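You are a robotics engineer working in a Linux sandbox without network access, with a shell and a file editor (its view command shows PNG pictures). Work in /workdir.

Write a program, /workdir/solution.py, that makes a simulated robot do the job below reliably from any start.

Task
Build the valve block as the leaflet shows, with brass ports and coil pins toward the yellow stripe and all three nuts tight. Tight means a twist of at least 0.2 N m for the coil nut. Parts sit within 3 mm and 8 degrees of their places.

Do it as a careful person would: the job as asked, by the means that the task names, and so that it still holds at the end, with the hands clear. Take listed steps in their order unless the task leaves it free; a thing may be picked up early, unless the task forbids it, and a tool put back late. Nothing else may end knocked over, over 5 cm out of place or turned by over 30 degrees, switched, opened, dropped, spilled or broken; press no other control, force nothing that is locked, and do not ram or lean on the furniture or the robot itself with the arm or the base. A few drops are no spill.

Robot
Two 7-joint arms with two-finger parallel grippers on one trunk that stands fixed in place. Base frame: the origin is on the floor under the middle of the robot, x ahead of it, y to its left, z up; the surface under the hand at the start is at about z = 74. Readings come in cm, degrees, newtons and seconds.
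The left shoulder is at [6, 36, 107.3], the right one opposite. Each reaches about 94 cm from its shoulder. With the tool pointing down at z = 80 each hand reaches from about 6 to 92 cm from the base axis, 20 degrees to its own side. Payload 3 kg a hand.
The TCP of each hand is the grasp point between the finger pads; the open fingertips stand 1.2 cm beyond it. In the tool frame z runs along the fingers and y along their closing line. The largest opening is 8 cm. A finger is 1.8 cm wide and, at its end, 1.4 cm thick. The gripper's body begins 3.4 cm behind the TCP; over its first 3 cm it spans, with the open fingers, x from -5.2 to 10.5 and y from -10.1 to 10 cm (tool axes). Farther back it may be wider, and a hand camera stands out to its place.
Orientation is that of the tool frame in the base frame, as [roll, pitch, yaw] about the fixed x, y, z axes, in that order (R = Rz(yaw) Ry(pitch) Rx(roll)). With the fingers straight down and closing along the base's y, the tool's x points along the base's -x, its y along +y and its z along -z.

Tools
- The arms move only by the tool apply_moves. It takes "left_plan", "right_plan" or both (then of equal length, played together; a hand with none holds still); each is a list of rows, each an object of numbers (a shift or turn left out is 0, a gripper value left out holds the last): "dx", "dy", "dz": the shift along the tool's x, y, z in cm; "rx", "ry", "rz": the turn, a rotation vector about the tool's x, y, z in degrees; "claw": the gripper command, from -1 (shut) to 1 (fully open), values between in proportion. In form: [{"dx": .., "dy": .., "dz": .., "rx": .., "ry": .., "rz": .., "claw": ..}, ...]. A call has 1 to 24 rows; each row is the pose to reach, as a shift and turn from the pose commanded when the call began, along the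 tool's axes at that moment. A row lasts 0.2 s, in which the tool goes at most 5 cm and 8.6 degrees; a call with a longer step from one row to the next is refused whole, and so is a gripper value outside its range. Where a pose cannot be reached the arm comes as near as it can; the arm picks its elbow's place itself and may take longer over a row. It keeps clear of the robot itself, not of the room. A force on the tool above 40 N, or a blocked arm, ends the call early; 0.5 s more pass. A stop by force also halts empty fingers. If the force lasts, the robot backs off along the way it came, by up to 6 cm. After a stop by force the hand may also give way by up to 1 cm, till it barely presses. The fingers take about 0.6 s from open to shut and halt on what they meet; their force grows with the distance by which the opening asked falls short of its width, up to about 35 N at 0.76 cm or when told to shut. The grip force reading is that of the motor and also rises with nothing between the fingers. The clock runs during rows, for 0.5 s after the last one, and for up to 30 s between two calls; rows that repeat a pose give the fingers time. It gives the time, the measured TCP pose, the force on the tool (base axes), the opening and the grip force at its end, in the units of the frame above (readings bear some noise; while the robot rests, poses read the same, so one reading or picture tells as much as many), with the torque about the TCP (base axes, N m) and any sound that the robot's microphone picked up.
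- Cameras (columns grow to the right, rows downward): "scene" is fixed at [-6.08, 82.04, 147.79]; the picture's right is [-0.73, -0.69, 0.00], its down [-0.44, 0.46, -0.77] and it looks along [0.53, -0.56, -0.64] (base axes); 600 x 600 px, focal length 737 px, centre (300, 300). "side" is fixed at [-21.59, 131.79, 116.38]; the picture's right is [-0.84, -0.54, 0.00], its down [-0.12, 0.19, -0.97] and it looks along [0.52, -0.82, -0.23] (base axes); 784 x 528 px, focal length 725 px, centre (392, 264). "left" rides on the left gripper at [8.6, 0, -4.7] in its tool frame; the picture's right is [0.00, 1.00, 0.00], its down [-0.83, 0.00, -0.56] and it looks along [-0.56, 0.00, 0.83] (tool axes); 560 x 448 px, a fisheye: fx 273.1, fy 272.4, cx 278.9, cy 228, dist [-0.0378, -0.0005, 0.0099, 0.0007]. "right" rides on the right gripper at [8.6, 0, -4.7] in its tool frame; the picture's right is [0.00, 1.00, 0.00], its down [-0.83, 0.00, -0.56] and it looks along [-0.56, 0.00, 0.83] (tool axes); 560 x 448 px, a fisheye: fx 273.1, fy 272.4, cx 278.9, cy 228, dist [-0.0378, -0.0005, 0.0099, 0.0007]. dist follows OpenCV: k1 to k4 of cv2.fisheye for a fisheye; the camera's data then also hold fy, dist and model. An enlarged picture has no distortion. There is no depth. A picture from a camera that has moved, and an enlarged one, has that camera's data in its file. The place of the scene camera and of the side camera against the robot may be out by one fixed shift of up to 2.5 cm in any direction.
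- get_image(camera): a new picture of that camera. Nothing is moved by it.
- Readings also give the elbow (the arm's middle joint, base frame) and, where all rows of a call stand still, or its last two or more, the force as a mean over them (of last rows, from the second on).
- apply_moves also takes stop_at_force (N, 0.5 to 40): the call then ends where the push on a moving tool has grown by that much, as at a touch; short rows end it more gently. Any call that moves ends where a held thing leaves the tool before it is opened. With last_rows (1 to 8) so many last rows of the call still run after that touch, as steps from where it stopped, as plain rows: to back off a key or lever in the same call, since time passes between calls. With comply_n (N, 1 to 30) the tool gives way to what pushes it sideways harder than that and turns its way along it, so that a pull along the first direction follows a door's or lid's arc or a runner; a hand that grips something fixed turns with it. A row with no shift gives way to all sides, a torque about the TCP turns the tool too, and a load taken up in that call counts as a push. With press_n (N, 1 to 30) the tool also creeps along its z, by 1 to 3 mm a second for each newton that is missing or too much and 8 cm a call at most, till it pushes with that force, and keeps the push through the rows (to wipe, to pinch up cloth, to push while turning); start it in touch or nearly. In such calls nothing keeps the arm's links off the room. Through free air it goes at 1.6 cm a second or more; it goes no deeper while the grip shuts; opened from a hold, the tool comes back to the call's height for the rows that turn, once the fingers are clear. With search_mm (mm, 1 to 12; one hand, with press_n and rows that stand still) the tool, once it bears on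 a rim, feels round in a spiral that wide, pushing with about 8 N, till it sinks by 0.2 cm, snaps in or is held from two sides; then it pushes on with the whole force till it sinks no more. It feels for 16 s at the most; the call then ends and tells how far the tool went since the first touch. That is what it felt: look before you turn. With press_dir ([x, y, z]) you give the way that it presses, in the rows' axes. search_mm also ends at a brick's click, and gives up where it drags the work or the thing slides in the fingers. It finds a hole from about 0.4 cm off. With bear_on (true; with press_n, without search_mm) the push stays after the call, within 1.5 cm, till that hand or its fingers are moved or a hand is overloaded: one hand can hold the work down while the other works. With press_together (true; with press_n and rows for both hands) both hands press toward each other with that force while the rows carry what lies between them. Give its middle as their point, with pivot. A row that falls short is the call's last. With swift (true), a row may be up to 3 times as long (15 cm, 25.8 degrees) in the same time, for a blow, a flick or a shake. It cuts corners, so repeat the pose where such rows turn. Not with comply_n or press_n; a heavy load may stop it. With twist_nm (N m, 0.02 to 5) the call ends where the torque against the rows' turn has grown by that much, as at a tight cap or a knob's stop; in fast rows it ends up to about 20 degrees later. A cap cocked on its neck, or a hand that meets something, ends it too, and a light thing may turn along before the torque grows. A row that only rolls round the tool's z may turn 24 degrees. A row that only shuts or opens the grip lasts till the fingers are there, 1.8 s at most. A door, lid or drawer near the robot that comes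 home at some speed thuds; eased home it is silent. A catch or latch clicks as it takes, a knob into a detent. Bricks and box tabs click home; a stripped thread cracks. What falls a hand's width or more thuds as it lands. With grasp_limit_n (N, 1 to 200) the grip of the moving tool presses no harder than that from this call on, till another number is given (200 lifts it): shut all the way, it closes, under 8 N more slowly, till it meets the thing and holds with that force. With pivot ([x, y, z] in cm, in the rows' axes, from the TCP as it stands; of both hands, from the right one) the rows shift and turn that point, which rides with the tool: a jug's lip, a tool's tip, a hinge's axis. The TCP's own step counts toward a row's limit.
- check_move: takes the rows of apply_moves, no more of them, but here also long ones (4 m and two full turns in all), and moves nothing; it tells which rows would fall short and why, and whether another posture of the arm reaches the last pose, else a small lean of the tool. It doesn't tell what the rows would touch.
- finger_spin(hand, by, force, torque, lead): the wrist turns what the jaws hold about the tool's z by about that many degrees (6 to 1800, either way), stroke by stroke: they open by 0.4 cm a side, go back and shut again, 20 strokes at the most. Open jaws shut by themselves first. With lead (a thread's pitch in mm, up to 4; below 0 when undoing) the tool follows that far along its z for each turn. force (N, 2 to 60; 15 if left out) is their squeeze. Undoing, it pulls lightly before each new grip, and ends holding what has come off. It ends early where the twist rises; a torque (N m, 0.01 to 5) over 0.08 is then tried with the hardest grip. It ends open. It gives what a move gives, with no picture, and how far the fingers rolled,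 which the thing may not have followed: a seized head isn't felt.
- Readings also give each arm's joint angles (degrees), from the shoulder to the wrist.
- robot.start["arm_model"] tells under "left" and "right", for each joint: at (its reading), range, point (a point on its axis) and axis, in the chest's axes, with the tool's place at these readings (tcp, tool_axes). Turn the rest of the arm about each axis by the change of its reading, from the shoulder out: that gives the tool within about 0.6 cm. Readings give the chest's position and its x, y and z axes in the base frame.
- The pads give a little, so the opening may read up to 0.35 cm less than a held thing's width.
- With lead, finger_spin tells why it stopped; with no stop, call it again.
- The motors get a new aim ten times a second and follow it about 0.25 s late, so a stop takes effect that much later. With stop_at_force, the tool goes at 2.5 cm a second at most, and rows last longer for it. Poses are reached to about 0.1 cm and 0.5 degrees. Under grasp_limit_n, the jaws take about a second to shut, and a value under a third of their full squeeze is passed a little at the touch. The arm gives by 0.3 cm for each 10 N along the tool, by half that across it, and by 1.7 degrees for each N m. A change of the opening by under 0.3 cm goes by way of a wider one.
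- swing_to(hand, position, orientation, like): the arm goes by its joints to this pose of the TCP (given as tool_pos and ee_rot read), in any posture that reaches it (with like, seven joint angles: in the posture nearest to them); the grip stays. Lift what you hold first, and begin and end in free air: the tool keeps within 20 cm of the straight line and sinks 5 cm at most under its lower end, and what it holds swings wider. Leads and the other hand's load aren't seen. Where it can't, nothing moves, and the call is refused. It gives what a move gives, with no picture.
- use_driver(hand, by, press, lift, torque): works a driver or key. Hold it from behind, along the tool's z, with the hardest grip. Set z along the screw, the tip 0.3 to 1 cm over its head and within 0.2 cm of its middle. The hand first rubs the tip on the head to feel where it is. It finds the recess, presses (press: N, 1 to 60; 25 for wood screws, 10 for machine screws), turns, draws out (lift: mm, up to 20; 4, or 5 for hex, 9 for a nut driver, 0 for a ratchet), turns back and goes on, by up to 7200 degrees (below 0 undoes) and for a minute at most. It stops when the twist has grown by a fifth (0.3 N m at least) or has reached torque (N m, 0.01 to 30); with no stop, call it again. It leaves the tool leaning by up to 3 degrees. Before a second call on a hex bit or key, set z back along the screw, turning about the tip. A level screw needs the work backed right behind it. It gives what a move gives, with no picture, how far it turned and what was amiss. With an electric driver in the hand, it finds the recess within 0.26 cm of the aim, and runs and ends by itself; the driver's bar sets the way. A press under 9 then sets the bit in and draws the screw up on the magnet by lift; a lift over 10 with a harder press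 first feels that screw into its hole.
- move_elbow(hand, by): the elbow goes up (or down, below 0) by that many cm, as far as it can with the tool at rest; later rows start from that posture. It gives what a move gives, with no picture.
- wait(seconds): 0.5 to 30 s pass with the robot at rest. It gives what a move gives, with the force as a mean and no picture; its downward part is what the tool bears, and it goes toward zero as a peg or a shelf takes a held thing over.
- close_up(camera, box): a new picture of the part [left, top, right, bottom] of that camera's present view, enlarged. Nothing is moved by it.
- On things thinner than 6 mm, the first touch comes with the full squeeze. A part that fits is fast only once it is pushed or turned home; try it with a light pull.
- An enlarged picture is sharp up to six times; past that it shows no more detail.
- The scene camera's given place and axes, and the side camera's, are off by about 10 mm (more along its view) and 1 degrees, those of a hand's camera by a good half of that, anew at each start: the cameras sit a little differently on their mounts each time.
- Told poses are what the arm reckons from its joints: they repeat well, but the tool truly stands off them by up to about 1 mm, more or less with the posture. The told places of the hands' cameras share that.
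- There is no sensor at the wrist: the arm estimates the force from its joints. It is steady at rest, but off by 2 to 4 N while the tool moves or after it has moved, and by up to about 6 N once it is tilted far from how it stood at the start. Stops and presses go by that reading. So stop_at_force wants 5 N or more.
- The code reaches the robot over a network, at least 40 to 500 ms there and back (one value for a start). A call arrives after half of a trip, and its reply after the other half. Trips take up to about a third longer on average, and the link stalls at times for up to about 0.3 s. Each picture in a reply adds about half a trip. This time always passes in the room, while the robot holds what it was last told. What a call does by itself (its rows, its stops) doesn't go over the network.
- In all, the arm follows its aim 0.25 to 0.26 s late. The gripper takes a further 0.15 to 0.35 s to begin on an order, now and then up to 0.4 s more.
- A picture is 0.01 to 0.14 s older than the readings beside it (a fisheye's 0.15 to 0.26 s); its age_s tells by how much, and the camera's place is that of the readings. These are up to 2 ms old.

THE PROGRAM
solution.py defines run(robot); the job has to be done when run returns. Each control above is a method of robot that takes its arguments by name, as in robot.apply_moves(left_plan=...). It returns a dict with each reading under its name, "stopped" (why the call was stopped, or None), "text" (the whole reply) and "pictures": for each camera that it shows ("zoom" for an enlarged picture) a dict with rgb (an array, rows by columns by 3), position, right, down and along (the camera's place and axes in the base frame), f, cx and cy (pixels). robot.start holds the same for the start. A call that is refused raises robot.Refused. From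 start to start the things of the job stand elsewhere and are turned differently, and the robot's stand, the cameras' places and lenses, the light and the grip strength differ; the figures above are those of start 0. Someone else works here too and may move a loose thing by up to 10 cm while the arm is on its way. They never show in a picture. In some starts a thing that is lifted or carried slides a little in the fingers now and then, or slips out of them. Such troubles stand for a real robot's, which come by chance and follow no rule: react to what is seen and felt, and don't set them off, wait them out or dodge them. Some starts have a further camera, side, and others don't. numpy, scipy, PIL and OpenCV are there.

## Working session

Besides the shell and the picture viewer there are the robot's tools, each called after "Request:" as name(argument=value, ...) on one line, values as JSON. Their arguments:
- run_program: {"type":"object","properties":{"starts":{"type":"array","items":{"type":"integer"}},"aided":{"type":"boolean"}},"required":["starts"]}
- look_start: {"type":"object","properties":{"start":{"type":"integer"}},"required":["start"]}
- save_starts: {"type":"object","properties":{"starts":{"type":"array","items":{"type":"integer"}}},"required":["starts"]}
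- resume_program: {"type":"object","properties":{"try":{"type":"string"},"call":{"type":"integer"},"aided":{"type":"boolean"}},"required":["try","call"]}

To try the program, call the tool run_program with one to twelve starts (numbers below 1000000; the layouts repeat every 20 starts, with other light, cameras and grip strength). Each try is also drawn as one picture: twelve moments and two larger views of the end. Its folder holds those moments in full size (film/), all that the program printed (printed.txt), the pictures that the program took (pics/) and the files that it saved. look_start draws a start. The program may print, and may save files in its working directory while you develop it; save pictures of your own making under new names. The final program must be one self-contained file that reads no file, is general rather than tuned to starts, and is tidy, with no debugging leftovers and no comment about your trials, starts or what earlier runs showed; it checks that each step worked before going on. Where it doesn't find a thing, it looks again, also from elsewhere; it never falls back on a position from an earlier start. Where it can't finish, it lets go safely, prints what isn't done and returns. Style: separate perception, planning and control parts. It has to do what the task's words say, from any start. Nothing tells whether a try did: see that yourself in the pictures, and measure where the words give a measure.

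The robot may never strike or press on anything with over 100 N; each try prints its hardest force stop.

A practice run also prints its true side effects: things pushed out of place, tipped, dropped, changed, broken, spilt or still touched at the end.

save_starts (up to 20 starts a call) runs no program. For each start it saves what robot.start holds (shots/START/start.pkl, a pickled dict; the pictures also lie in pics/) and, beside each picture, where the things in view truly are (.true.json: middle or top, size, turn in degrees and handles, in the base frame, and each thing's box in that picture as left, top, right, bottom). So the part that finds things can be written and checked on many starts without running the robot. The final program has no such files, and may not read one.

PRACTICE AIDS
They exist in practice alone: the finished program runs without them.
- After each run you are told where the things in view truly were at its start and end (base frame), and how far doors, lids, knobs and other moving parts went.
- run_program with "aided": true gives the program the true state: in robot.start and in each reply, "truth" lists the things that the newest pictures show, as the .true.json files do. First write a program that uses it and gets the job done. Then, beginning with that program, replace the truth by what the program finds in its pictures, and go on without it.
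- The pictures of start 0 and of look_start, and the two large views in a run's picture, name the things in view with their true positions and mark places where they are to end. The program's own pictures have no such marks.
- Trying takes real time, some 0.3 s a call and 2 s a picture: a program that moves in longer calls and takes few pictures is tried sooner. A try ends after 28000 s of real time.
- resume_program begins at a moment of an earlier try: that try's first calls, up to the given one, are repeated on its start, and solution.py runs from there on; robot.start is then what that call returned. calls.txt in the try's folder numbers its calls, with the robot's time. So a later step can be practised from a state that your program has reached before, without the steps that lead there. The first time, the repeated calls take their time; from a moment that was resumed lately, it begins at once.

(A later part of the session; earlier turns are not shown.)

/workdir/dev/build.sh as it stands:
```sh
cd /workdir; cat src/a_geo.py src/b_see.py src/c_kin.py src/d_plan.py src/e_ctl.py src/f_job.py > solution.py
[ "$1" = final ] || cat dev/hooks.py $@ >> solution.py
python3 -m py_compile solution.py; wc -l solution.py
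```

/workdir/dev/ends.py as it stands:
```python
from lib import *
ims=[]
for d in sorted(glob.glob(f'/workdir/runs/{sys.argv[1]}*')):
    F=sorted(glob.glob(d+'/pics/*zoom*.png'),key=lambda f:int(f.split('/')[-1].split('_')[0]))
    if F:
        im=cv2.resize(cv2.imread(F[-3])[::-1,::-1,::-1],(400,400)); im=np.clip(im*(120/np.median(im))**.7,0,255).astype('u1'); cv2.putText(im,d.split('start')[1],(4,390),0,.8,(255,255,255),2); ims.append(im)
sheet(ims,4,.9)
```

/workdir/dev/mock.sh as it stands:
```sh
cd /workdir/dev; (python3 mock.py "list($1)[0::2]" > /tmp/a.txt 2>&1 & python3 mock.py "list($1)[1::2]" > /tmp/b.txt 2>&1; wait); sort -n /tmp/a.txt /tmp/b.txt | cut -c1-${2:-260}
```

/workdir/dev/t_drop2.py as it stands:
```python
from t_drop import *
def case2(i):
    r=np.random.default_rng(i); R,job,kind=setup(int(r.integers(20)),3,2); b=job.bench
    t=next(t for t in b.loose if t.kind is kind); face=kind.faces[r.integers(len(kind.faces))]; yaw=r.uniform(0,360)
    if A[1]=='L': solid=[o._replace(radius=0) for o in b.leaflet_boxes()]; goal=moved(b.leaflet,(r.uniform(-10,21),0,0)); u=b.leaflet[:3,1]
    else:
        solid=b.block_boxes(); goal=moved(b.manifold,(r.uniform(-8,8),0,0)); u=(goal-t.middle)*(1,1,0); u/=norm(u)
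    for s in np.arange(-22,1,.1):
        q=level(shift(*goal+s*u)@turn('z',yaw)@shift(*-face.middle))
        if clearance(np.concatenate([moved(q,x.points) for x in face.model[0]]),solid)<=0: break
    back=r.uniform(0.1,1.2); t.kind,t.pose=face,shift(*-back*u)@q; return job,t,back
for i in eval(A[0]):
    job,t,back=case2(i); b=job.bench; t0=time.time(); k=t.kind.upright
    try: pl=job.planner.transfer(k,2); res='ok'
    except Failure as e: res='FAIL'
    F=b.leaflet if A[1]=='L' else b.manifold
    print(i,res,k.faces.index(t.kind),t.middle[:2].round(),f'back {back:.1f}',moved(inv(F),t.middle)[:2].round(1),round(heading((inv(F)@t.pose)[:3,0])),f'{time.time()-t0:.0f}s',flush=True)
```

```bash
cd /workdir; grep -E "transfer|take|set_down|sight_part|lower|PRINT" runs/052_start3016/log.txt | cut -c1-220 | head -30; cd dev; (python3 t_drop2.py 'range(40)' L > /tmp/L.txt &  python3 t_drop2.py 'range(40)' M > /tmp/M.txt; wait); grep -c ok /tmp/L.txt /tmp/M.txt; grep FAIL /tmp/L.txt /tmp/M.txt; python3 ends.py 049
```

```text
[1047s c18 p6] transfer  nut 2 -> (nut@[78.81  9.24 74.    0.    0.    0.  ], (9.05, left, 350, -18, 0, 0, 0.50, 4.40), [ 57.31  12.36  75.72 154.68  72.13 -24.5 ]) 
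[1064s c21 p7] sight_part -> None nut#2@[ 79.29   9.23  73.99   0.     0.   144.44] mid [79.29  9.23 75.27] None
[1064s c21 p7] transfer  nut 2 -> (nut#2@[ 79.29   9.23  73.99   0.     0.   144.44], (12.08, left, 180, -18, -30, 0, 0.50, 5.60), [ 57.25  12.35  75.73 151.27  77.81 -23.96]) 
[1067s c23 p8] sight_part -> None nut#2@[ 79.33   9.22  74.     0.     0.   144.86] mid [79.33  9.22 75.27] None
[1073s c25 p8] lower left [ 78.99   9.47  75.72   7.27 161.85  -1.15] -> 0.00 at [78.94  9.43 75.65] 174.8 F [ 0.   2.2 -1. ] T -0.06 w 5.58 g 0.1
[1074s c26 p8] take  nut#2@[ 79.33   9.22  74.     0.     0.   144.86] (12.08, left, 180, -18, -30, 0, 0.50, 5.60) -> None 
[1091s c32 p8] lower left [ 57.25  12.35  75.72 151.27  77.81 -23.96] 0.30 -> 0.00 at [57.21 12.35 75.73] 54.6 F [0.6 1.9 0.1] T -0.03 w 2.7 g 32.0
[1095s c34 p8] set_down  left [ 57.25  12.35  75.73 151.27  77.81 -23.96] -> None 
[1095s c34 p8] transfer  nut 2 -> (nut#2@[57.   12.   74.    0.    0.   54.44], (3.74, left, 180, -24, 0, 0, 0, 4.40), [ 57.    12.47  75.61  97.52 -97.52  45.48]) 
[1098s c36 p9] sight_part -> None nut#2@[57.12 12.08 73.99  0.    0.   26.26] mid [57.12 12.08 75.27] None
[1098s c36 p9] transfer  nut 2 -> (nut#2@[57.12 12.08 73.99  0.    0.   26.26], (3.91, left, 180, -24, 0, 0, 0, 4.40), [ 57.    12.48  75.61  97.52 -97.52  45.48]) 
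[1101s c38 p10] sight_part -> None nut#2@[57.09 12.08 73.99  0.    0.   27.53] mid [57.09 12.08 75.26] None
[1107s c40 p10] lower left [ 57.08  12.07  75.76 165.83  40.62 -35.25] -> 0.00 at [56.99 12.08 75.75] 27.9 F [ 0.5  1.1 -0.9] T 0.06 w 4.4 g 0.0
[1109s c41 p10] take  nut#2@[57.09 12.08 73.99  0.    0.   27.53] (3.91, left, 180, -24, 0, 0, 0, 4.40) -> None 
[1125s c45 p10] lower left [ 57.    12.48  75.61  97.52 -97.52  45.48] 0.30 -> 0.00 at [57.06 12.43 75.59] -89.8 F [-0.4  1.5 -1.4] T -0.12 w 2.45 g 32.1
[1129s c47 p10] set_down  left [ 57.    12.48  75.61  97.52 -97.52  45.48] -> None 
[1129s c47 p10] transfer  nut 2 -> (nut#2@[ 57.    11.97  74.     0.     0.   -90.  ], (3.65, left, 0, -12, 15, 0, 0, 5.00), [ 59.87  11.78  75.67 -84.69 146.69   8.9 ]) 
[1137s c50 p11] sight_part -> None nut@[57.21 12.33 74.    0.    0.   -4.85] mid [57.21 12.33 74.92] None
[1137s c50 p11] transfer  nut 2 -> (nut@[57.21 12.33 74.    0.    0.   -4.85], (1.54, right, 180, 0, 0, 0, 0, 4.40), None) 
[1154s c57 p12] sight_part -> None nut@[57.23 12.37 74.    0.    0.    3.89] mid [57.23 12.37 74.92] None
[1154s c57 p12] transfer  nut 2 -> (nut@[57.23 12.37 74.    0.    0.    3.89], (1.39, left, 60, 0, 0, 0, 0, 4.40), None) 
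[1170s c64 p13] sight_part -> None nut@[57.14 12.31 74.    0.    0.    3.89] mid [57.14 12.31 74.92] None
[1175s c66 p13] lower left [ 57.14  12.31  75.5  -95.24 152.74   0.  ] -> 0.00 at [57.13 12.33 75.53] -116.0 F [-1.5  0.7 -0.1] T 0.12 w 4.37 g 0.1
[1177s c67 p13] take  nut@[57.14 12.31 74.    0.    0.    3.89] (1.39, left, 60, 0, 0, 0, 0, 4.40) -> None 
[1181s c69 p14] PRINT Station 3: the left arm stopped: stopped in row 12 (left hand): the held thing left the tool; the commanded pose is now the measured one.
[1221s c93 p21] transfer  nut 2 -> (nut@[57.04 12.38 74.    0.    0.    0.  ], (1.58, right, 180, 0, 0, 0, 0, 4.40), None) 
[1238s c100 p22] sight_part -> None nut@[57.22 12.4  74.    0.    0.    6.47] mid [57.22 12.4  74.92] None
[1243s c102 p22] lower right [ 57.22  12.4   75.5  179.71  10.15  -0.  ] -> 0.00 at [57.17 12.34 75.55] 6.4 F [1.  2.  2.2] T 0.03 w 4.37 g 0.1
[1245s c103 p22] take  nut@[57.22 12.4  74.    0.    0.    6.47] (1.58, right, 180, 0, 0, 0, 0, 4.40) -> None 
[1255s c110 p25] lower right [ 49.01   5.88  84.9  157.9  -85.86   0.76] -> 0.00 at [48.93  5.87 84.91] -56.6 F [ 0.2 -0.4  2.6] T 0.11 w 2.48 g 31.1
/tmp/L.txt:38
/tmp/M.txt:35
/tmp/L.txt:23 FAIL 2 [64. 24.] back 0.2 [-6. -1.] -43 1s
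/tmp/L.txt:28 FAIL 2 [91. -1.] back 0.1 [13.7 -0.9] 40 1s
/tmp/M.txt:10 FAIL 2 [54.  5.] back 0.3 [-6.8  4.2] -72 1s
/tmp/M.txt:11 FAIL 0 [57. 19.] back 0.1 [-3.5 -4.5] 168 1s
/tmp/M.txt:21 FAIL 2 [48.  7.] back 0.2 [ 2.7 -4.7] -52 1s
/tmp/M.txt:28 FAIL 2 [67.  5.] back 0.1 [-3.2 -4.5] -134 1s
/tmp/M.txt:37 FAIL 2 [62. 18.] back 0.9 [-3.   5.1] 49 1s
```

View /tmp/m.png

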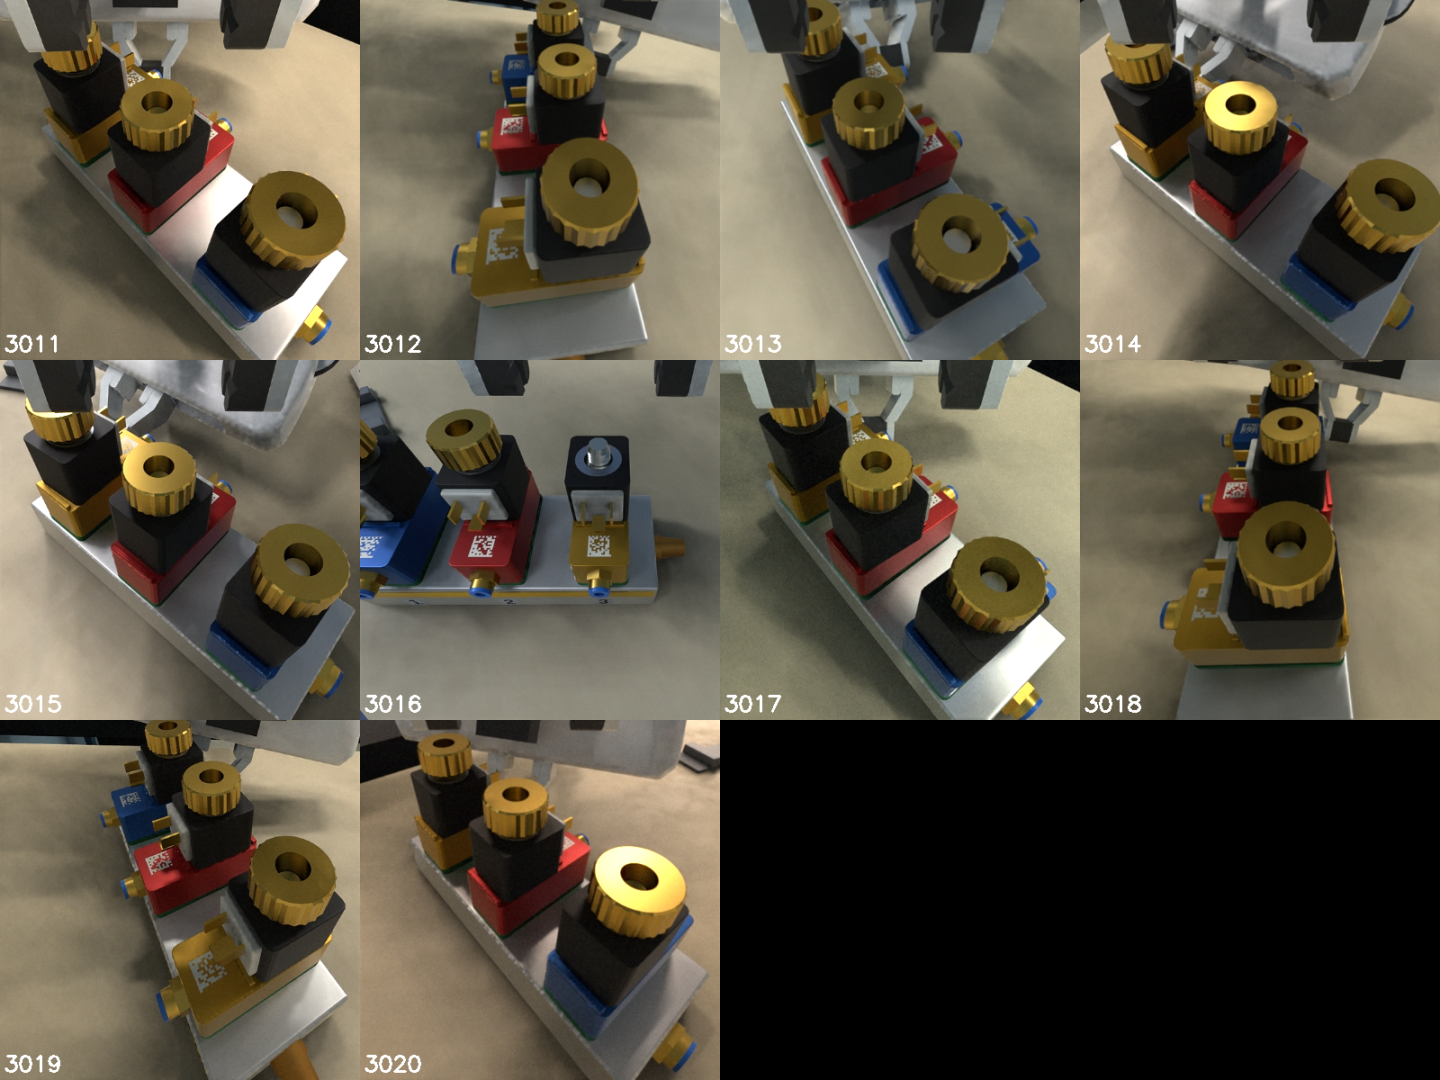

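```bash
cd /workdir; sh dev/build.sh final; awk 'length>120' solution.py; python3 -m pyflakes solution.py 2>&1 | head -5; grep -nE "open\(|pickle|truth|start ?[0-9]|debug" solution.py | head; cp solution.py dev/final_v4.py; cd dev; sh mock.sh 'range(0,20,2)' 2>&1 | cut -c1-160 | tail -12; cd ..; cmp solution.py dev/final_v4.py
```

```text
2030 solution.py
python3.13: No module named pyflakes
0 ok l80n l55c/ l55n 1347/18s
2 ok Rb Rc r55n/ l60c/ l55n 1408/14s
4 ok Rp Rn r80n l60c l70n 1393/17s LIMITl7@2
6 ok l55n l70c r55n 1312/12s
8 ok Rp l80c r75c l55n 1339/21s
10 ok Rn l55n r60c/ r55n 1408/23s
12 ok Rn r80n l55c/ l55n 1354/25s
14 ok Rc l55n r75c l55n 1394/17s
16 ok l80n l70c r70n 1288/18s LIMITl3@12
18 ok Rp Rc r55n r55c/ l60n 1432/21s
```

Request:
run_program(starts=[4001,4002,4003,4004,4005,4006,4007,4008,4009,4010])

```text
start 4001: the program ran to its end; ended at 1226 s after 558 calls; force stops 0; side effects: none; picture: runs/053_start4001/film.png
truly, at the start (base frame, cm): valve manifold middle [42.2, 18.6, 78.5], turned -39.0 degrees; seal plate middle [48.3, 45.2, 75.6], turned -111.0 degrees; valve body middle [55.5, 37.2, 75.2], turned -174.0 degrees; solenoid coil middle [38.2, -15.1, 75.4], turned 124.0 degrees; seal plate middle [46.0, 39.4, 75.6], turned -111.0 degrees; valve body middle [51.8, 55.2, 75.2], turned 27.0 degrees; solenoid coil middle [28.3, -5.5, 75.4], turned 178.0 degrees; seal plate middle [43.8, 33.6, 75.6], turned -111.0 degrees; valve body middle [58.7, 19.6, 75.2], turned 82.0 degrees; solenoid coil middle [63.9, -26.1, 75.4], turned -126.0 degrees; coil nut middle [59.7, 12.0, 74.7], turned 73.0 degrees; coil nut middle [44.0, 6.4, 74.7], turned -151.0 degrees; coil nut middle [38.7, 5.1, 74.7], turned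 12.0 degrees; leaflet middle [78.7, 22.4, 87.3], turned -90.0 degrees; seal rest middle [46.0, 39.4, 74.7], turned -111.0 degrees
truly, at the end (base frame, cm): valve manifold middle [42.0, 18.7, 78.5], turned -43.0 degrees; seal plate middle [45.6, 15.3, 77.0], turned -44.0 degrees; valve body middle [37.3, 22.5, 78.4], turned -44.0 degrees; solenoid coil middle [41.8, 19.3, 80.8], turned -44.0 degrees; seal plate middle [37.6, 22.8, 77.0], turned -44.0 degrees; valve body middle [41.3, 18.8, 78.4], turned -42.0 degrees; solenoid coil middle [45.8, 15.7, 80.8], turned -44.0 degrees; seal plate middle [41.6, 19.1, 77.0], turned -43.0 degrees; valve body middle [45.4, 15.0, 78.4], turned -43.0 degrees; solenoid coil middle [37.8, 23.1, 80.8], turned -42.0 degrees; coil nut middle [38.2, 23.6, 82.9], turned -13.0 degrees; coil nut middle [46.3, 16.1, 82.9], turned 115.0 degrees; coil nut middle [42.3, 19.8, 82.9], turned -80.0 degrees; blue plug middle [34.0, 69.5, 74.7], turned -90.0 degrees; blue plug middle [34.0, 75.5, 74.7], turned -90.0 degrees; blue air hose middle [46.0, 72.5, 74.3]

start 4002: the program ran to its end; ended at 1547 s after 676 calls; force stops 0; side effects: none; picture: runs/053_start4002/film.png
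truly, at the start (base frame, cm): valve manifold middle [60.4, 23.8, 78.5], turned 12.0 degrees; seal plate middle [51.0, 47.7, 75.6], turned -112.0 degrees; valve body middle [47.6, 58.4, 75.2], turned 103.0 degrees; solenoid coil middle [83.4, -1.6, 75.4], turned 177.0 degrees; seal plate middle [48.7, 41.9, 75.6], turned -112.0 degrees; valve body middle [39.2, 39.6, 75.2], turned 174.0 degrees; solenoid coil middle [74.3, -1.5, 75.4], turned 82.0 degrees; seal plate middle [46.3, 36.2, 75.6], turned -112.0 degrees; valve body middle [62.8, 36.4, 75.2], turned 106.0 degrees; solenoid coil middle [47.1, -25.0, 75.4], turned -43.0 degrees; coil nut middle [51.6, 1.9, 74.7], turned 68.0 degrees; coil nut middle [39.7, -5.3, 74.7], turned -178.0 degrees; coil nut middle [43.7, 0.1, 74.7], turned 137.0 degrees; seal rest middle [48.7, 41.9, 74.7], turned -112.0 degrees; leaflet middle [86.7, 26.9, 87.3], turned -91.0 degrees
truly, at the end (base frame, cm): valve manifold middle [60.6, 23.5, 78.5], turned 10.0 degrees; seal plate middle [65.4, 24.5, 77.0], turned 10.0 degrees; valve body middle [54.7, 22.1, 78.4], turned 10.0 degrees; solenoid coil middle [65.4, 24.8, 80.8], turned 10.0 degrees; seal plate middle [60.1, 23.4, 77.0], turned 10.0 degrees; valve body middle [60.1, 23.0, 78.4], turned 10.0 degrees; solenoid coil middle [59.9, 23.8, 80.8], turned 10.0 degrees; seal plate middle [54.7, 22.5, 77.0], turned 10.0 degrees; valve body middle [65.5, 24.1, 78.4], turned 11.0 degrees; solenoid coil middle [54.5, 22.8, 80.8], turned 9.0 degrees; coil nut middle [59.9, 24.4, 82.9], turned 44.0 degrees; coil nut middle [54.4, 23.4, 82.9], turned 148.0 degrees; coil nut middle [65.3, 25.4, 82.9], turned 98.0 degrees; blue plug middle [44.0, 69.5, 74.7], turned -90.0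 degrees; blue plug middle [44.0, 75.5, 74.7], turned -90.0 degrees; green plug middle [44.0, 81.5, 74.7], turned -90.0 degrees

start 4003: the program ran to its end; ended at 1632 s after 759 calls; force stops 0; side effects: none; picture: runs/053_start4003/film.png
truly, at the start (base frame, cm): valve manifold middle [58.0, 22.2, 78.5], turned -171.0 degrees; seal plate middle [46.9, 43.3, 75.6], turned -84.0 degrees; valve body middle [63.4, 47.6, 75.2], turned 131.0 degrees; solenoid coil middle [40.3, -25.3, 75.4], turned 75.0 degrees; seal plate middle [47.5, 37.2, 75.6], turned -84.0 degrees; valve body middle [41.8, 58.9, 75.2], turned 15.0 degrees; solenoid coil middle [64.4, 8.5, 75.4], turned 144.0 degrees; seal plate middle [48.2, 31.0, 75.6], turned -84.0 degrees; valve body middle [42.6, 12.5, 75.2], turned 68.0 degrees; solenoid coil middle [54.7, 13.3, 75.4], turned 13.0 degrees; coil nut middle [56.3, -19.1, 74.7], turned -116.0 degrees; coil nut middle [72.8, -25.8, 74.7], turned 19.0 degrees; coil nut middle [46.4, -11.8, 74.7], turned -127.0 degrees; seal rest middle [47.5, 37.2, 74.7], turned -84.0 degrees; leaflet middle [83.9, 23.3, 87.3], turned -91.0 degrees
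truly, at the end (base frame, cm): valve manifold middle [57.7, 22.0, 78.5], turned -174.0 degrees; seal plate middle [52.8, 21.4, 77.0], turned -175.0 degrees; valve body middle [63.8, 23.1, 78.4], turned -174.0 degrees; solenoid coil middle [58.4, 21.7, 80.8], turned -173.0 degrees; seal plate middle [63.8, 22.7, 77.0], turned -174.0 degrees; valve body middle [58.3, 22.5, 78.4], turned -174.0 degrees; solenoid coil middle [63.9, 22.3, 80.8], turned -174.0 degrees; seal plate middle [58.3, 22.0, 77.0], turned -174.0 degrees; valve body middle [52.9, 21.9, 78.4], turned -173.0 degrees; solenoid coil middle [52.9, 21.1, 80.8], turned -175.0 degrees; coil nut middle [53.0, 20.5, 82.9], turned 104.0 degrees; coil nut middle [58.4, 21.1, 82.9], turned 167.0 degrees; coil nut middle [63.9, 21.7, 82.9], turned 6.0 degrees; blue plug middle [44.1, 69.5, 74.7], turned -90.0 degrees; blue plug middle [44.1, 75.5, 74.7], turned -90.0 degrees; green plug middle [44.1, 81.5, 74.7], turned -90.0 degrees
Station 3: the left arm stopped: stopped in row 11 (left hand): the held thing left the tool; the commanded pose is now the measured one.
Station 3: the left arm stopped: stopped in row 8 (left hand): the held thing left the tool; the commanded pose is now the measured one.
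Station 3: the right arm stopped: stopped in row 13 (right hand): the held thing left the tool; the commanded pose is now the measured one.

start 4004: the program ran to its end; ended at 1465 s after 668 calls; force stops 0; side effects: none; picture: runs/053_start4004/film.png
truly, at the start (base frame, cm): valve manifold middle [47.8, 7.8, 78.5], turned 70.0 degrees; seal plate middle [38.9, 43.1, 75.6], turned -91.0 degrees; valve body middle [32.2, 20.8, 75.2], turned 26.0 degrees; solenoid coil middle [46.6, -16.1, 75.4], turned -170.0 degrees; seal plate middle [38.8, 36.9, 75.6], turned -91.0 degrees; valve body middle [49.2, 35.5, 75.2], turned 92.0 degrees; solenoid coil middle [40.9, -20.5, 75.4], turned -171.0 degrees; seal plate middle [38.8, 30.7, 75.6], turned -91.0 degrees; valve body middle [58.0, 50.3, 75.2], turned -13.0 degrees; solenoid coil middle [41.3, -10.9, 75.4], turned -3.0 degrees; coil nut middle [29.8, -16.7, 74.7], turned -67.0 degrees; coil nut middle [34.0, -24.9, 74.7], turned 27.0 degrees; coil nut middle [35.2, 9.2, 74.7], turned 85.0 degrees; leaflet middle [80.2, 11.3, 87.3], turned -98.0 degrees
truly, at the end (base frame, cm): valve manifold middle [47.4, 7.7, 78.5], turned 67.0 degrees; seal plate middle [49.3, 12.2, 77.0], turned 67.0 degrees; valve body middle [45.4, 1.9, 78.4], turned 65.0 degrees; solenoid coil middle [46.8, 7.3, 80.8], turned 66.0 degrees; seal plate middle [47.1, 7.1, 77.0], turned 67.0 degrees; valve body middle [47.6, 7.0, 78.4], turned 66.0 degrees; solenoid coil middle [44.7, 2.2, 80.8], turned 67.0 degrees; seal plate middle [45.0, 2.1, 77.0], turned 66.0 degrees; valve body middle [49.6, 12.0, 78.4], turned 67.0 degrees; solenoid coil middle [48.9, 12.4, 80.8], turned 67.0 degrees; coil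 nut middle [46.2, 7.5, 82.9], turned -46.0 degrees; coil nut middle [48.4, 12.6, 82.9], turned 63.0 degrees; coil nut middle [44.1, 2.5, 82.9], turned 102.0 degrees; blue plug middle [34.1, 69.5, 74.7], turned -90.0 degrees; blue plug middle [34.1, 75.5, 74.7], turned -90.0 degrees; blue air hose middle [46.0, 72.5, 74.3]
Station 2: the right arm stopped: stopped in row 8 (right hand): the held thing left the tool; the commanded pose is now the measured one.
Station 2: the right arm stopped: stopped in row 1 (right hand): the held thing left the tool; the commanded pose is now the measured one.

start 4005: the program ran to its end; ended at 1388 s after 631 calls; force stops 0; side effects: none; picture: runs/053_start4005/film.png
truly, at the start (base frame, cm): valve manifold middle [54.5, 8.5, 78.5], turned -46.0 degrees; seal plate middle [53.5, 44.6, 75.6], turned -99.0 degrees; valve body middle [69.2, 14.1, 75.2], turned -51.0 degrees; solenoid coil middle [71.3, 1.1, 75.4], turned 86.0 degrees; seal plate middle [52.6, 38.5, 75.6], turned -99.0 degrees; valve body middle [43.2, 27.3, 75.2], turned -46.0 degrees; solenoid coil middle [52.1, -9.7, 75.4], turned -71.0 degrees; seal plate middle [51.6, 32.4, 75.6], turned -99.0 degrees; valve body middle [64.1, 30.4, 75.2], turned 98.0 degrees; solenoid coil middle [48.3, -23.1, 75.4], turned -5.0 degrees; coil nut middle [65.1, -26.9, 74.7], turned 89.0 degrees; coil nut middle [70.6, 7.0, 74.7], turned 122.0 degrees; coil nut middle [39.4, 5.0, 74.7], turned 137.0 degrees; seal rest middle [52.6, 38.5, 74.7], turned -99.0 degrees; leaflet middle [88.6, 18.0, 87.3], turned -86.0 degrees
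truly, at the end (base frame, cm): valve manifold middle [54.8, 8.7, 78.5], turned -50.0 degrees; seal plate middle [57.9, 5.0, 77.0], turned -49.0 degrees; valve body middle [50.5, 13.1, 78.4], turned -50.0 degrees; solenoid coil middle [58.2, 5.3, 80.8], turned -51.0 degrees; seal plate middle [54.4, 9.2, 77.0], turned -50.0 degrees; valve body middle [54.1, 8.9, 78.4], turned -51.0 degrees; solenoid coil middle [54.7, 9.4, 80.8], turned -52.0 degrees; seal plate middle [50.9, 13.3, 77.0], turned -50.0 degrees; valve body middle [57.6, 4.7, 78.4], turned -50.0 degrees; solenoid coil middle [51.1, 13.6, 80.8], turned -50.0 degrees; coil nut middle [51.6, 14.0, 82.9], turned 3.0 degrees; coil nut middle [58.7, 5.6, 82.9], turned 32.0 degrees; coil nut middle [55.2, 9.8, 82.9], turned 37.0 degrees; blue plug middle [44.1, 69.5, 74.7], turned -90.0 degrees; blue plug middle [44.1, 75.5, 74.7], turned -90.0 degrees; green plug middle [44.1, 81.5, 74.7], turned -90.0 degrees
Tightening nut 3: no clear way for the arm.

start 4006: the program ran to its end; ended at 1248 s after 554 calls; force stops 0; side effects: none; picture: runs/053_start4006/film.png
truly, at the start (base frame, cm): valve manifold middle [53.0, 9.4, 78.5], turned -90.0 degrees; seal plate middle [48.4, 44.2, 75.6], turned -112.0 degrees; valve body middle [52.6, 24.8, 75.2], turned 125.0 degrees; solenoid coil middle [60.1, 17.6, 75.4], turned 96.0 degrees; seal plate middle [46.1, 38.4, 75.6], turned -112.0 degrees; valve body middle [62.4, 31.1, 75.2], turned 58.0 degrees; solenoid coil middle [44.8, -18.5, 75.4], turned -112.0 degrees; seal plate middle [43.8, 32.7, 75.6], turned -112.0 degrees; valve body middle [38.1, 23.3, 75.2], turned 120.0 degrees; solenoid coil middle [55.8, -5.0,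 75.4], turned -113.0 degrees; coil nut middle [42.3, -4.0, 74.7], turned -73.0 degrees; coil nut middle [44.6, 14.4, 74.7], turned 164.0 degrees; coil nut middle [40.6, 8.3, 74.7], turned -163.0 degrees; leaflet middle [81.7, 11.5, 87.3], turned -81.0 degrees; seal rest middle [46.1, 38.4, 74.7], turned -112.0 degrees
truly, at the end (base frame, cm): valve manifold middle [53.0, 9.2, 78.5], turned -92.0 degrees; seal plate middle [52.9, 4.3, 77.0], turned -93.0 degrees; valve body middle [52.9, 15.3, 78.4], turned -92.0 degrees; solenoid coil middle [53.3, 4.3, 80.8], turned -91.0 degrees; seal plate middle [53.3, 15.3, 77.0], turned -92.0 degrees; valve body middle [52.7, 9.9, 78.4], turned -92.0 degrees; solenoid coil middle [53.7, 15.3, 80.8], turned -93.0 degrees; seal plate middle [53.1, 9.9, 77.0], turned -93.0 degrees; valve body middle [52.5, 4.4, 78.4], turned -92.0 degrees; solenoid coil middle [53.5, 9.9, 80.8], turned -93.0 degrees; coil nut middle [54.3, 15.3, 82.9], turned 152.0 degrees; coil nut middle [53.8, 4.3, 82.9], turned 28.0 degrees; coil nut middle [54.0, 9.8, 82.9], turned 59.0 degrees; blue plug middle [39.1, 64.5, 74.7], turned -90.0 degrees; blue plug middle [39.1, 70.5, 74.7], turned -90.0 degrees; green plug middle [39.1, 76.5, 74.7], turned -90.0 degrees

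start 4007: the program ran to its end; ended at 1786 s after 712 calls; force stops 0; side effects: none; picture: runs/053_start4007/film.png
truly, at the start (base frame, cm): valve manifold middle [41.2, 9.8, 78.5], turned -16.0 degrees; seal plate middle [44.6, 45.1, 75.6], turned -101.0 degrees; valve body middle [49.3, 21.3, 75.2], turned -87.0 degrees; solenoid coil middle [59.2, 0.3, 75.4], turned 97.0 degrees; seal plate middle [43.4, 39.0, 75.6], turned -101.0 degrees; valve body middle [67.3, 8.9, 75.2], turned 10.0 degrees; solenoid coil middle [48.9, -13.7, 75.4], turned 123.0 degrees; seal plate middle [42.3, 32.9, 75.6], turned -101.0 degrees; valve body middle [53.7, 32.0, 75.2], turned -43.0 degrees; solenoid coil middle [39.6, -13.5, 75.4], turned 94.0 degrees; coil nut middle [56.9, 12.8, 74.7], turned -94.0 degrees; coil nut middle [35.5, -21.1, 74.7], turned -80.0 degrees; coil nut middle [79.3, -9.8, 74.7], turned 130.0 degrees; leaflet middle [84.5, 20.7, 87.3], turned -84.0 degrees; seal rest middle [43.4, 39.0, 74.7], turned -101.0 degrees
truly, at the end (base frame, cm): valve manifold middle [41.2, 10.0, 78.5], turned -20.0 degrees; seal plate middle [45.7, 8.4, 77.0], turned -21.0 degrees; valve body middle [35.3, 11.8, 78.4], turned -22.0 degrees; solenoid coil middle [45.8, 8.7, 80.8], turned -22.0 degrees; seal plate middle [40.6, 10.2, 77.0], turned -21.0 degrees; valve body middle [40.5, 9.9, 78.4], turned -21.0 degrees; solenoid coil middle [35.6, 12.5, 80.8], turned -22.0 degrees; seal plate middle [35.5, 12.2, 77.0], turned -22.0 degrees; valve body middle [45.6, 8.0, 78.4], turned -20.0 degrees; solenoid coil middle [40.7, 10.6, 80.8], turned -20.0 degrees; coil nut middle [40.9, 11.2, 82.9], turned -169.0 degrees; coil nut middle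 [35.8, 13.1, 82.9], turned -146.0 degrees; coil nut middle [46.1, 9.3, 82.9], turned 65.0 degrees; blue plug middle [39.0, 64.5, 74.7], turned -90.0 degrees; blue plug middle [39.0, 70.5, 74.7], turned -90.0 degrees; green plug middle [39.0, 76.5, 74.7], turned -90.0 degrees
Station 1: the left arm stopped: stopped in row 11 (left hand): the held thing left the tool; the commanded pose is now the measured one.
Station 1: the left arm stopped: stopped in row 8 (left hand): the held thing left the tool; the commanded pose is now the measured one.

start 4008: the program ran to its end; ended at 1370 s after 610 calls; force stops 0; side effects: none; picture: runs/053_start4008/film.png
truly, at the start (base frame, cm): valve manifold middle [59.4, 8.6, 78.5], turned 161.0 degrees; seal plate middle [46.6, 46.0, 75.6], turned -122.0 degrees; valve body middle [65.7, 39.9, 75.2], turned 101.0 degrees; solenoid coil middle [57.7, -10.7, 75.4], turned -26.0 degrees; seal plate middle [43.4, 40.8, 75.6], turned -122.0 degrees; valve body middle [59.9, 32.4, 75.2], turned 81.0 degrees; solenoid coil middle [63.8, -24.9, 75.4], turned -80.0 degrees; seal plate middle [40.1, 35.5, 75.6], turned -122.0 degrees; valve body middle [59.6, 48.1, 75.2], turned 98.0 degrees; solenoid coil middle [68.0, -1.9, 75.4], turned 155.0 degrees; coil nut middle [56.5, 21.0, 74.7], turned 57.0 degrees; coil nut middle [39.0, 9.8, 74.7], turned 35.0 degrees; coil nut middle [51.5, -14.3, 74.7], turned -114.0 degrees; leaflet middle [90.4, 16.2, 87.3], turned -97.0 degrees; seal rest middle [43.4, 40.8, 74.7], turned -122.0 degrees
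truly, at the end (base frame, cm): valve manifold middle [59.2, 8.5, 78.5], turned 160.0 degrees; seal plate middle [59.8, 8.3, 77.0], turned 161.0 degrees; valve body middle [65.1, 6.8, 78.4], turned 160.0 degrees; solenoid coil middle [54.5, 9.8, 80.8], turned 159.0 degrees; seal plate middle [64.9, 6.4, 77.0], turned 160.0 degrees; valve body middle [59.9, 8.7, 78.4], turned 160.0 degrees; solenoid coil middle [64.7, 6.0, 80.8], turned 160.0 degrees; seal plate middle [54.5, 10.2, 77.0], turned 160.0 degrees; valve body middle [54.7, 10.6, 78.4], turned 160.0 degrees; solenoid coil middle [59.6, 8.0, 80.8], turned 160.0 degrees; coil nut middle [64.6, 5.5, 82.9], turned -174.0 degrees; coil nut middle [54.3, 9.3, 82.9], turned 147.0 degrees; coil nut middle [59.4, 7.4, 82.9], turned -1.0 degrees; blue plug middle [44.0, 69.5, 74.7], turned -90.0 degrees; blue plug middle [44.0, 75.5, 74.7], turned -90.0 degrees; green plug middle [44.0, 81.5, 74.7], turned -90.0 degrees
Station 2: the fingers met something beside the coil.

start 4009: the program ran to its end; ended at 1289 s after 600 calls; force stops 0; side effects: none; picture: runs/053_start4009/film.png
truly, at the start (base frame, cm): valve manifold middle [49.0, -6.6, 78.5], turned -99.0 degrees; seal plate middle [31.5, 28.1, 75.6], turned -95.0 degrees; valve body middle [58.7, 15.4, 75.2], turned 22.0 degrees; solenoid coil middle [34.8, -10.5, 75.4], turned 21.0 degrees; seal plate middle [30.9, 21.9, 75.6], turned -95.0 degrees; valve body middle [49.0, 9.6, 75.2], turned -27.0 degrees; solenoid coil middle [38.2, -30.5, 75.4], turned -67.0 degrees; seal plate middle [30.4, 15.8, 75.6], turned -95.0 degrees; valve body middle [45.9, 23.8, 75.2], turned 81.0 degrees; solenoid coil middle [61.9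, -35.7, 75.4], turned 47.0 degrees; coil nut middle [37.3, -21.4, 74.7], turned 131.0 degrees; coil nut middle [57.9, -25.7, 74.7], turned 107.0 degrees; coil nut middle [41.7, -35.8, 74.7], turned 104.0 degrees; leaflet middle [78.8, -7.7, 87.3], turned -84.0 degrees; seal rest middle [30.9, 21.9, 74.7], turned -95.0 degrees
truly, at the end (base frame, cm): valve manifold middle [48.9, -6.6, 78.5], turned -100.0 degrees; seal plate middle [48.1, -11.4, 77.0], turned -99.0 degrees; valve body middle [49.5, -0.5, 78.4], turned -100.0 degrees; solenoid coil middle [48.5, -11.4, 80.8], turned -101.0 degrees; seal plate middle [49.0, -6.0, 77.0], turned -100.0 degrees; valve body middle [48.7, -5.9, 78.4], turned -100.0 degrees; solenoid coil middle [50.3, -0.6, 80.8], turned -100.0 degrees; seal plate middle [49.9, -0.6, 77.0], turned -101.0 degrees; valve body middle [47.7, -11.3, 78.4], turned -101.0 degrees; solenoid coil middle [49.4, -6.1, 80.8], turned -101.0 degrees; coil nut middle [49.0, -11.6, 82.9], turned -21.0 degrees; coil nut middle [50.0, -6.1, 82.9], turned -39.0 degrees; coil nut middle [51.0, -0.7, 82.9], turned -39.0 degrees; blue plug middle [34.0, 59.5, 74.7], turned -90.0 degrees; blue plug middle [34.0, 65.5, 74.7], turned -90.0 degrees; blue air hose middle [46.0, 62.5, 74.3]

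start 4010: the program ran to its end; ended at 1460 s after 634 calls; force stops 0; side effects: none; picture: runs/053_start4010/film.png
truly, at the start (base frame, cm): valve manifold middle [39.8, -4.6, 78.5], turned -134.0 degrees; seal plate middle [42.3, 36.4, 75.6], turned -102.0 degrees; valve body middle [45.5, 15.1, 75.2], turned 80.0 degrees; solenoid coil middle [50.4, 22.9, 75.4], turned 116.0 degrees; seal plate middle [41.0, 30.4, 75.6], turned -102.0 degrees; valve body middle [51.7, 33.7, 75.2], turned -66.0 degrees; solenoid coil middle [64.8, -24.2, 75.4], turned 85.0 degrees; seal plate middle [39.7, 24.3, 75.6], turned -102.0 degrees; valve body middle [31.7, 16.6, 75.2], turned 58.0 degrees; solenoid coil middle [37.7, -41.4, 75.4], turned 111.0 degrees; coil nut middle [38.6, -17.6, 74.7], turned 95.0 degrees; coil nut middle [56.8, 12.9, 74.7], turned 90.0 degrees; coil nut middle [34.9, -24.1, 74.7], turned 129.0 degrees; leaflet middle [77.8, 13.0, 87.3], turned -83.0 degrees; seal rest middle [41.0, 30.4, 74.7], turned -102.0 degrees
truly, at the end (base frame, cm): valve manifold middle [39.8, -4.8, 78.5], turned -137.0 degrees; seal plate middle [44.3, -0.6, 77.0], turned -137.0 degrees; valve body middle [44.0, -0.3, 78.4], turned -137.0 degrees; solenoid coil middle [40.5, -4.6, 80.8], turned -139.0 degrees; seal plate middle [40.2, -4.4, 77.0], turned -137.0 degrees; valve body middle [40.0, -4.0, 78.4], turned -138.0 degrees; solenoid coil middle [44.5, -0.8, 80.8], turned -137.0 degrees; seal plate middle [36.3, -8.2, 77.0], turned -137.0 degrees; valve body middle [36.0, -7.8, 78.4], turned -138.0 degrees; solenoid coil middle [36.5, -8.3, 80.8], turned -138.0 degrees; coil nut middle [36.9, -8.8, 82.9], turned -102.0 degrees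; coil nut middle [45.0, -1.3, 82.9], turned -78.0 degrees; coil nut middle [41.0, -5.1, 82.9], turned -47.0 degrees; blue plug middle [34.0, 59.5, 74.7], turned -90.0 degrees; blue plug middle [34.0, 65.5, 74.7], turned -90.0 degrees; blue air hose middle [46.0, 62.5, 74.3]
```

```bash
cd /workdir/dev; python3 ends.py 053; cd ..; cmp solution.py dev/final_v4.py && echo same; cat runs/053_*/printed.txt | grep -ci "not done"
```

```text
same
0
```

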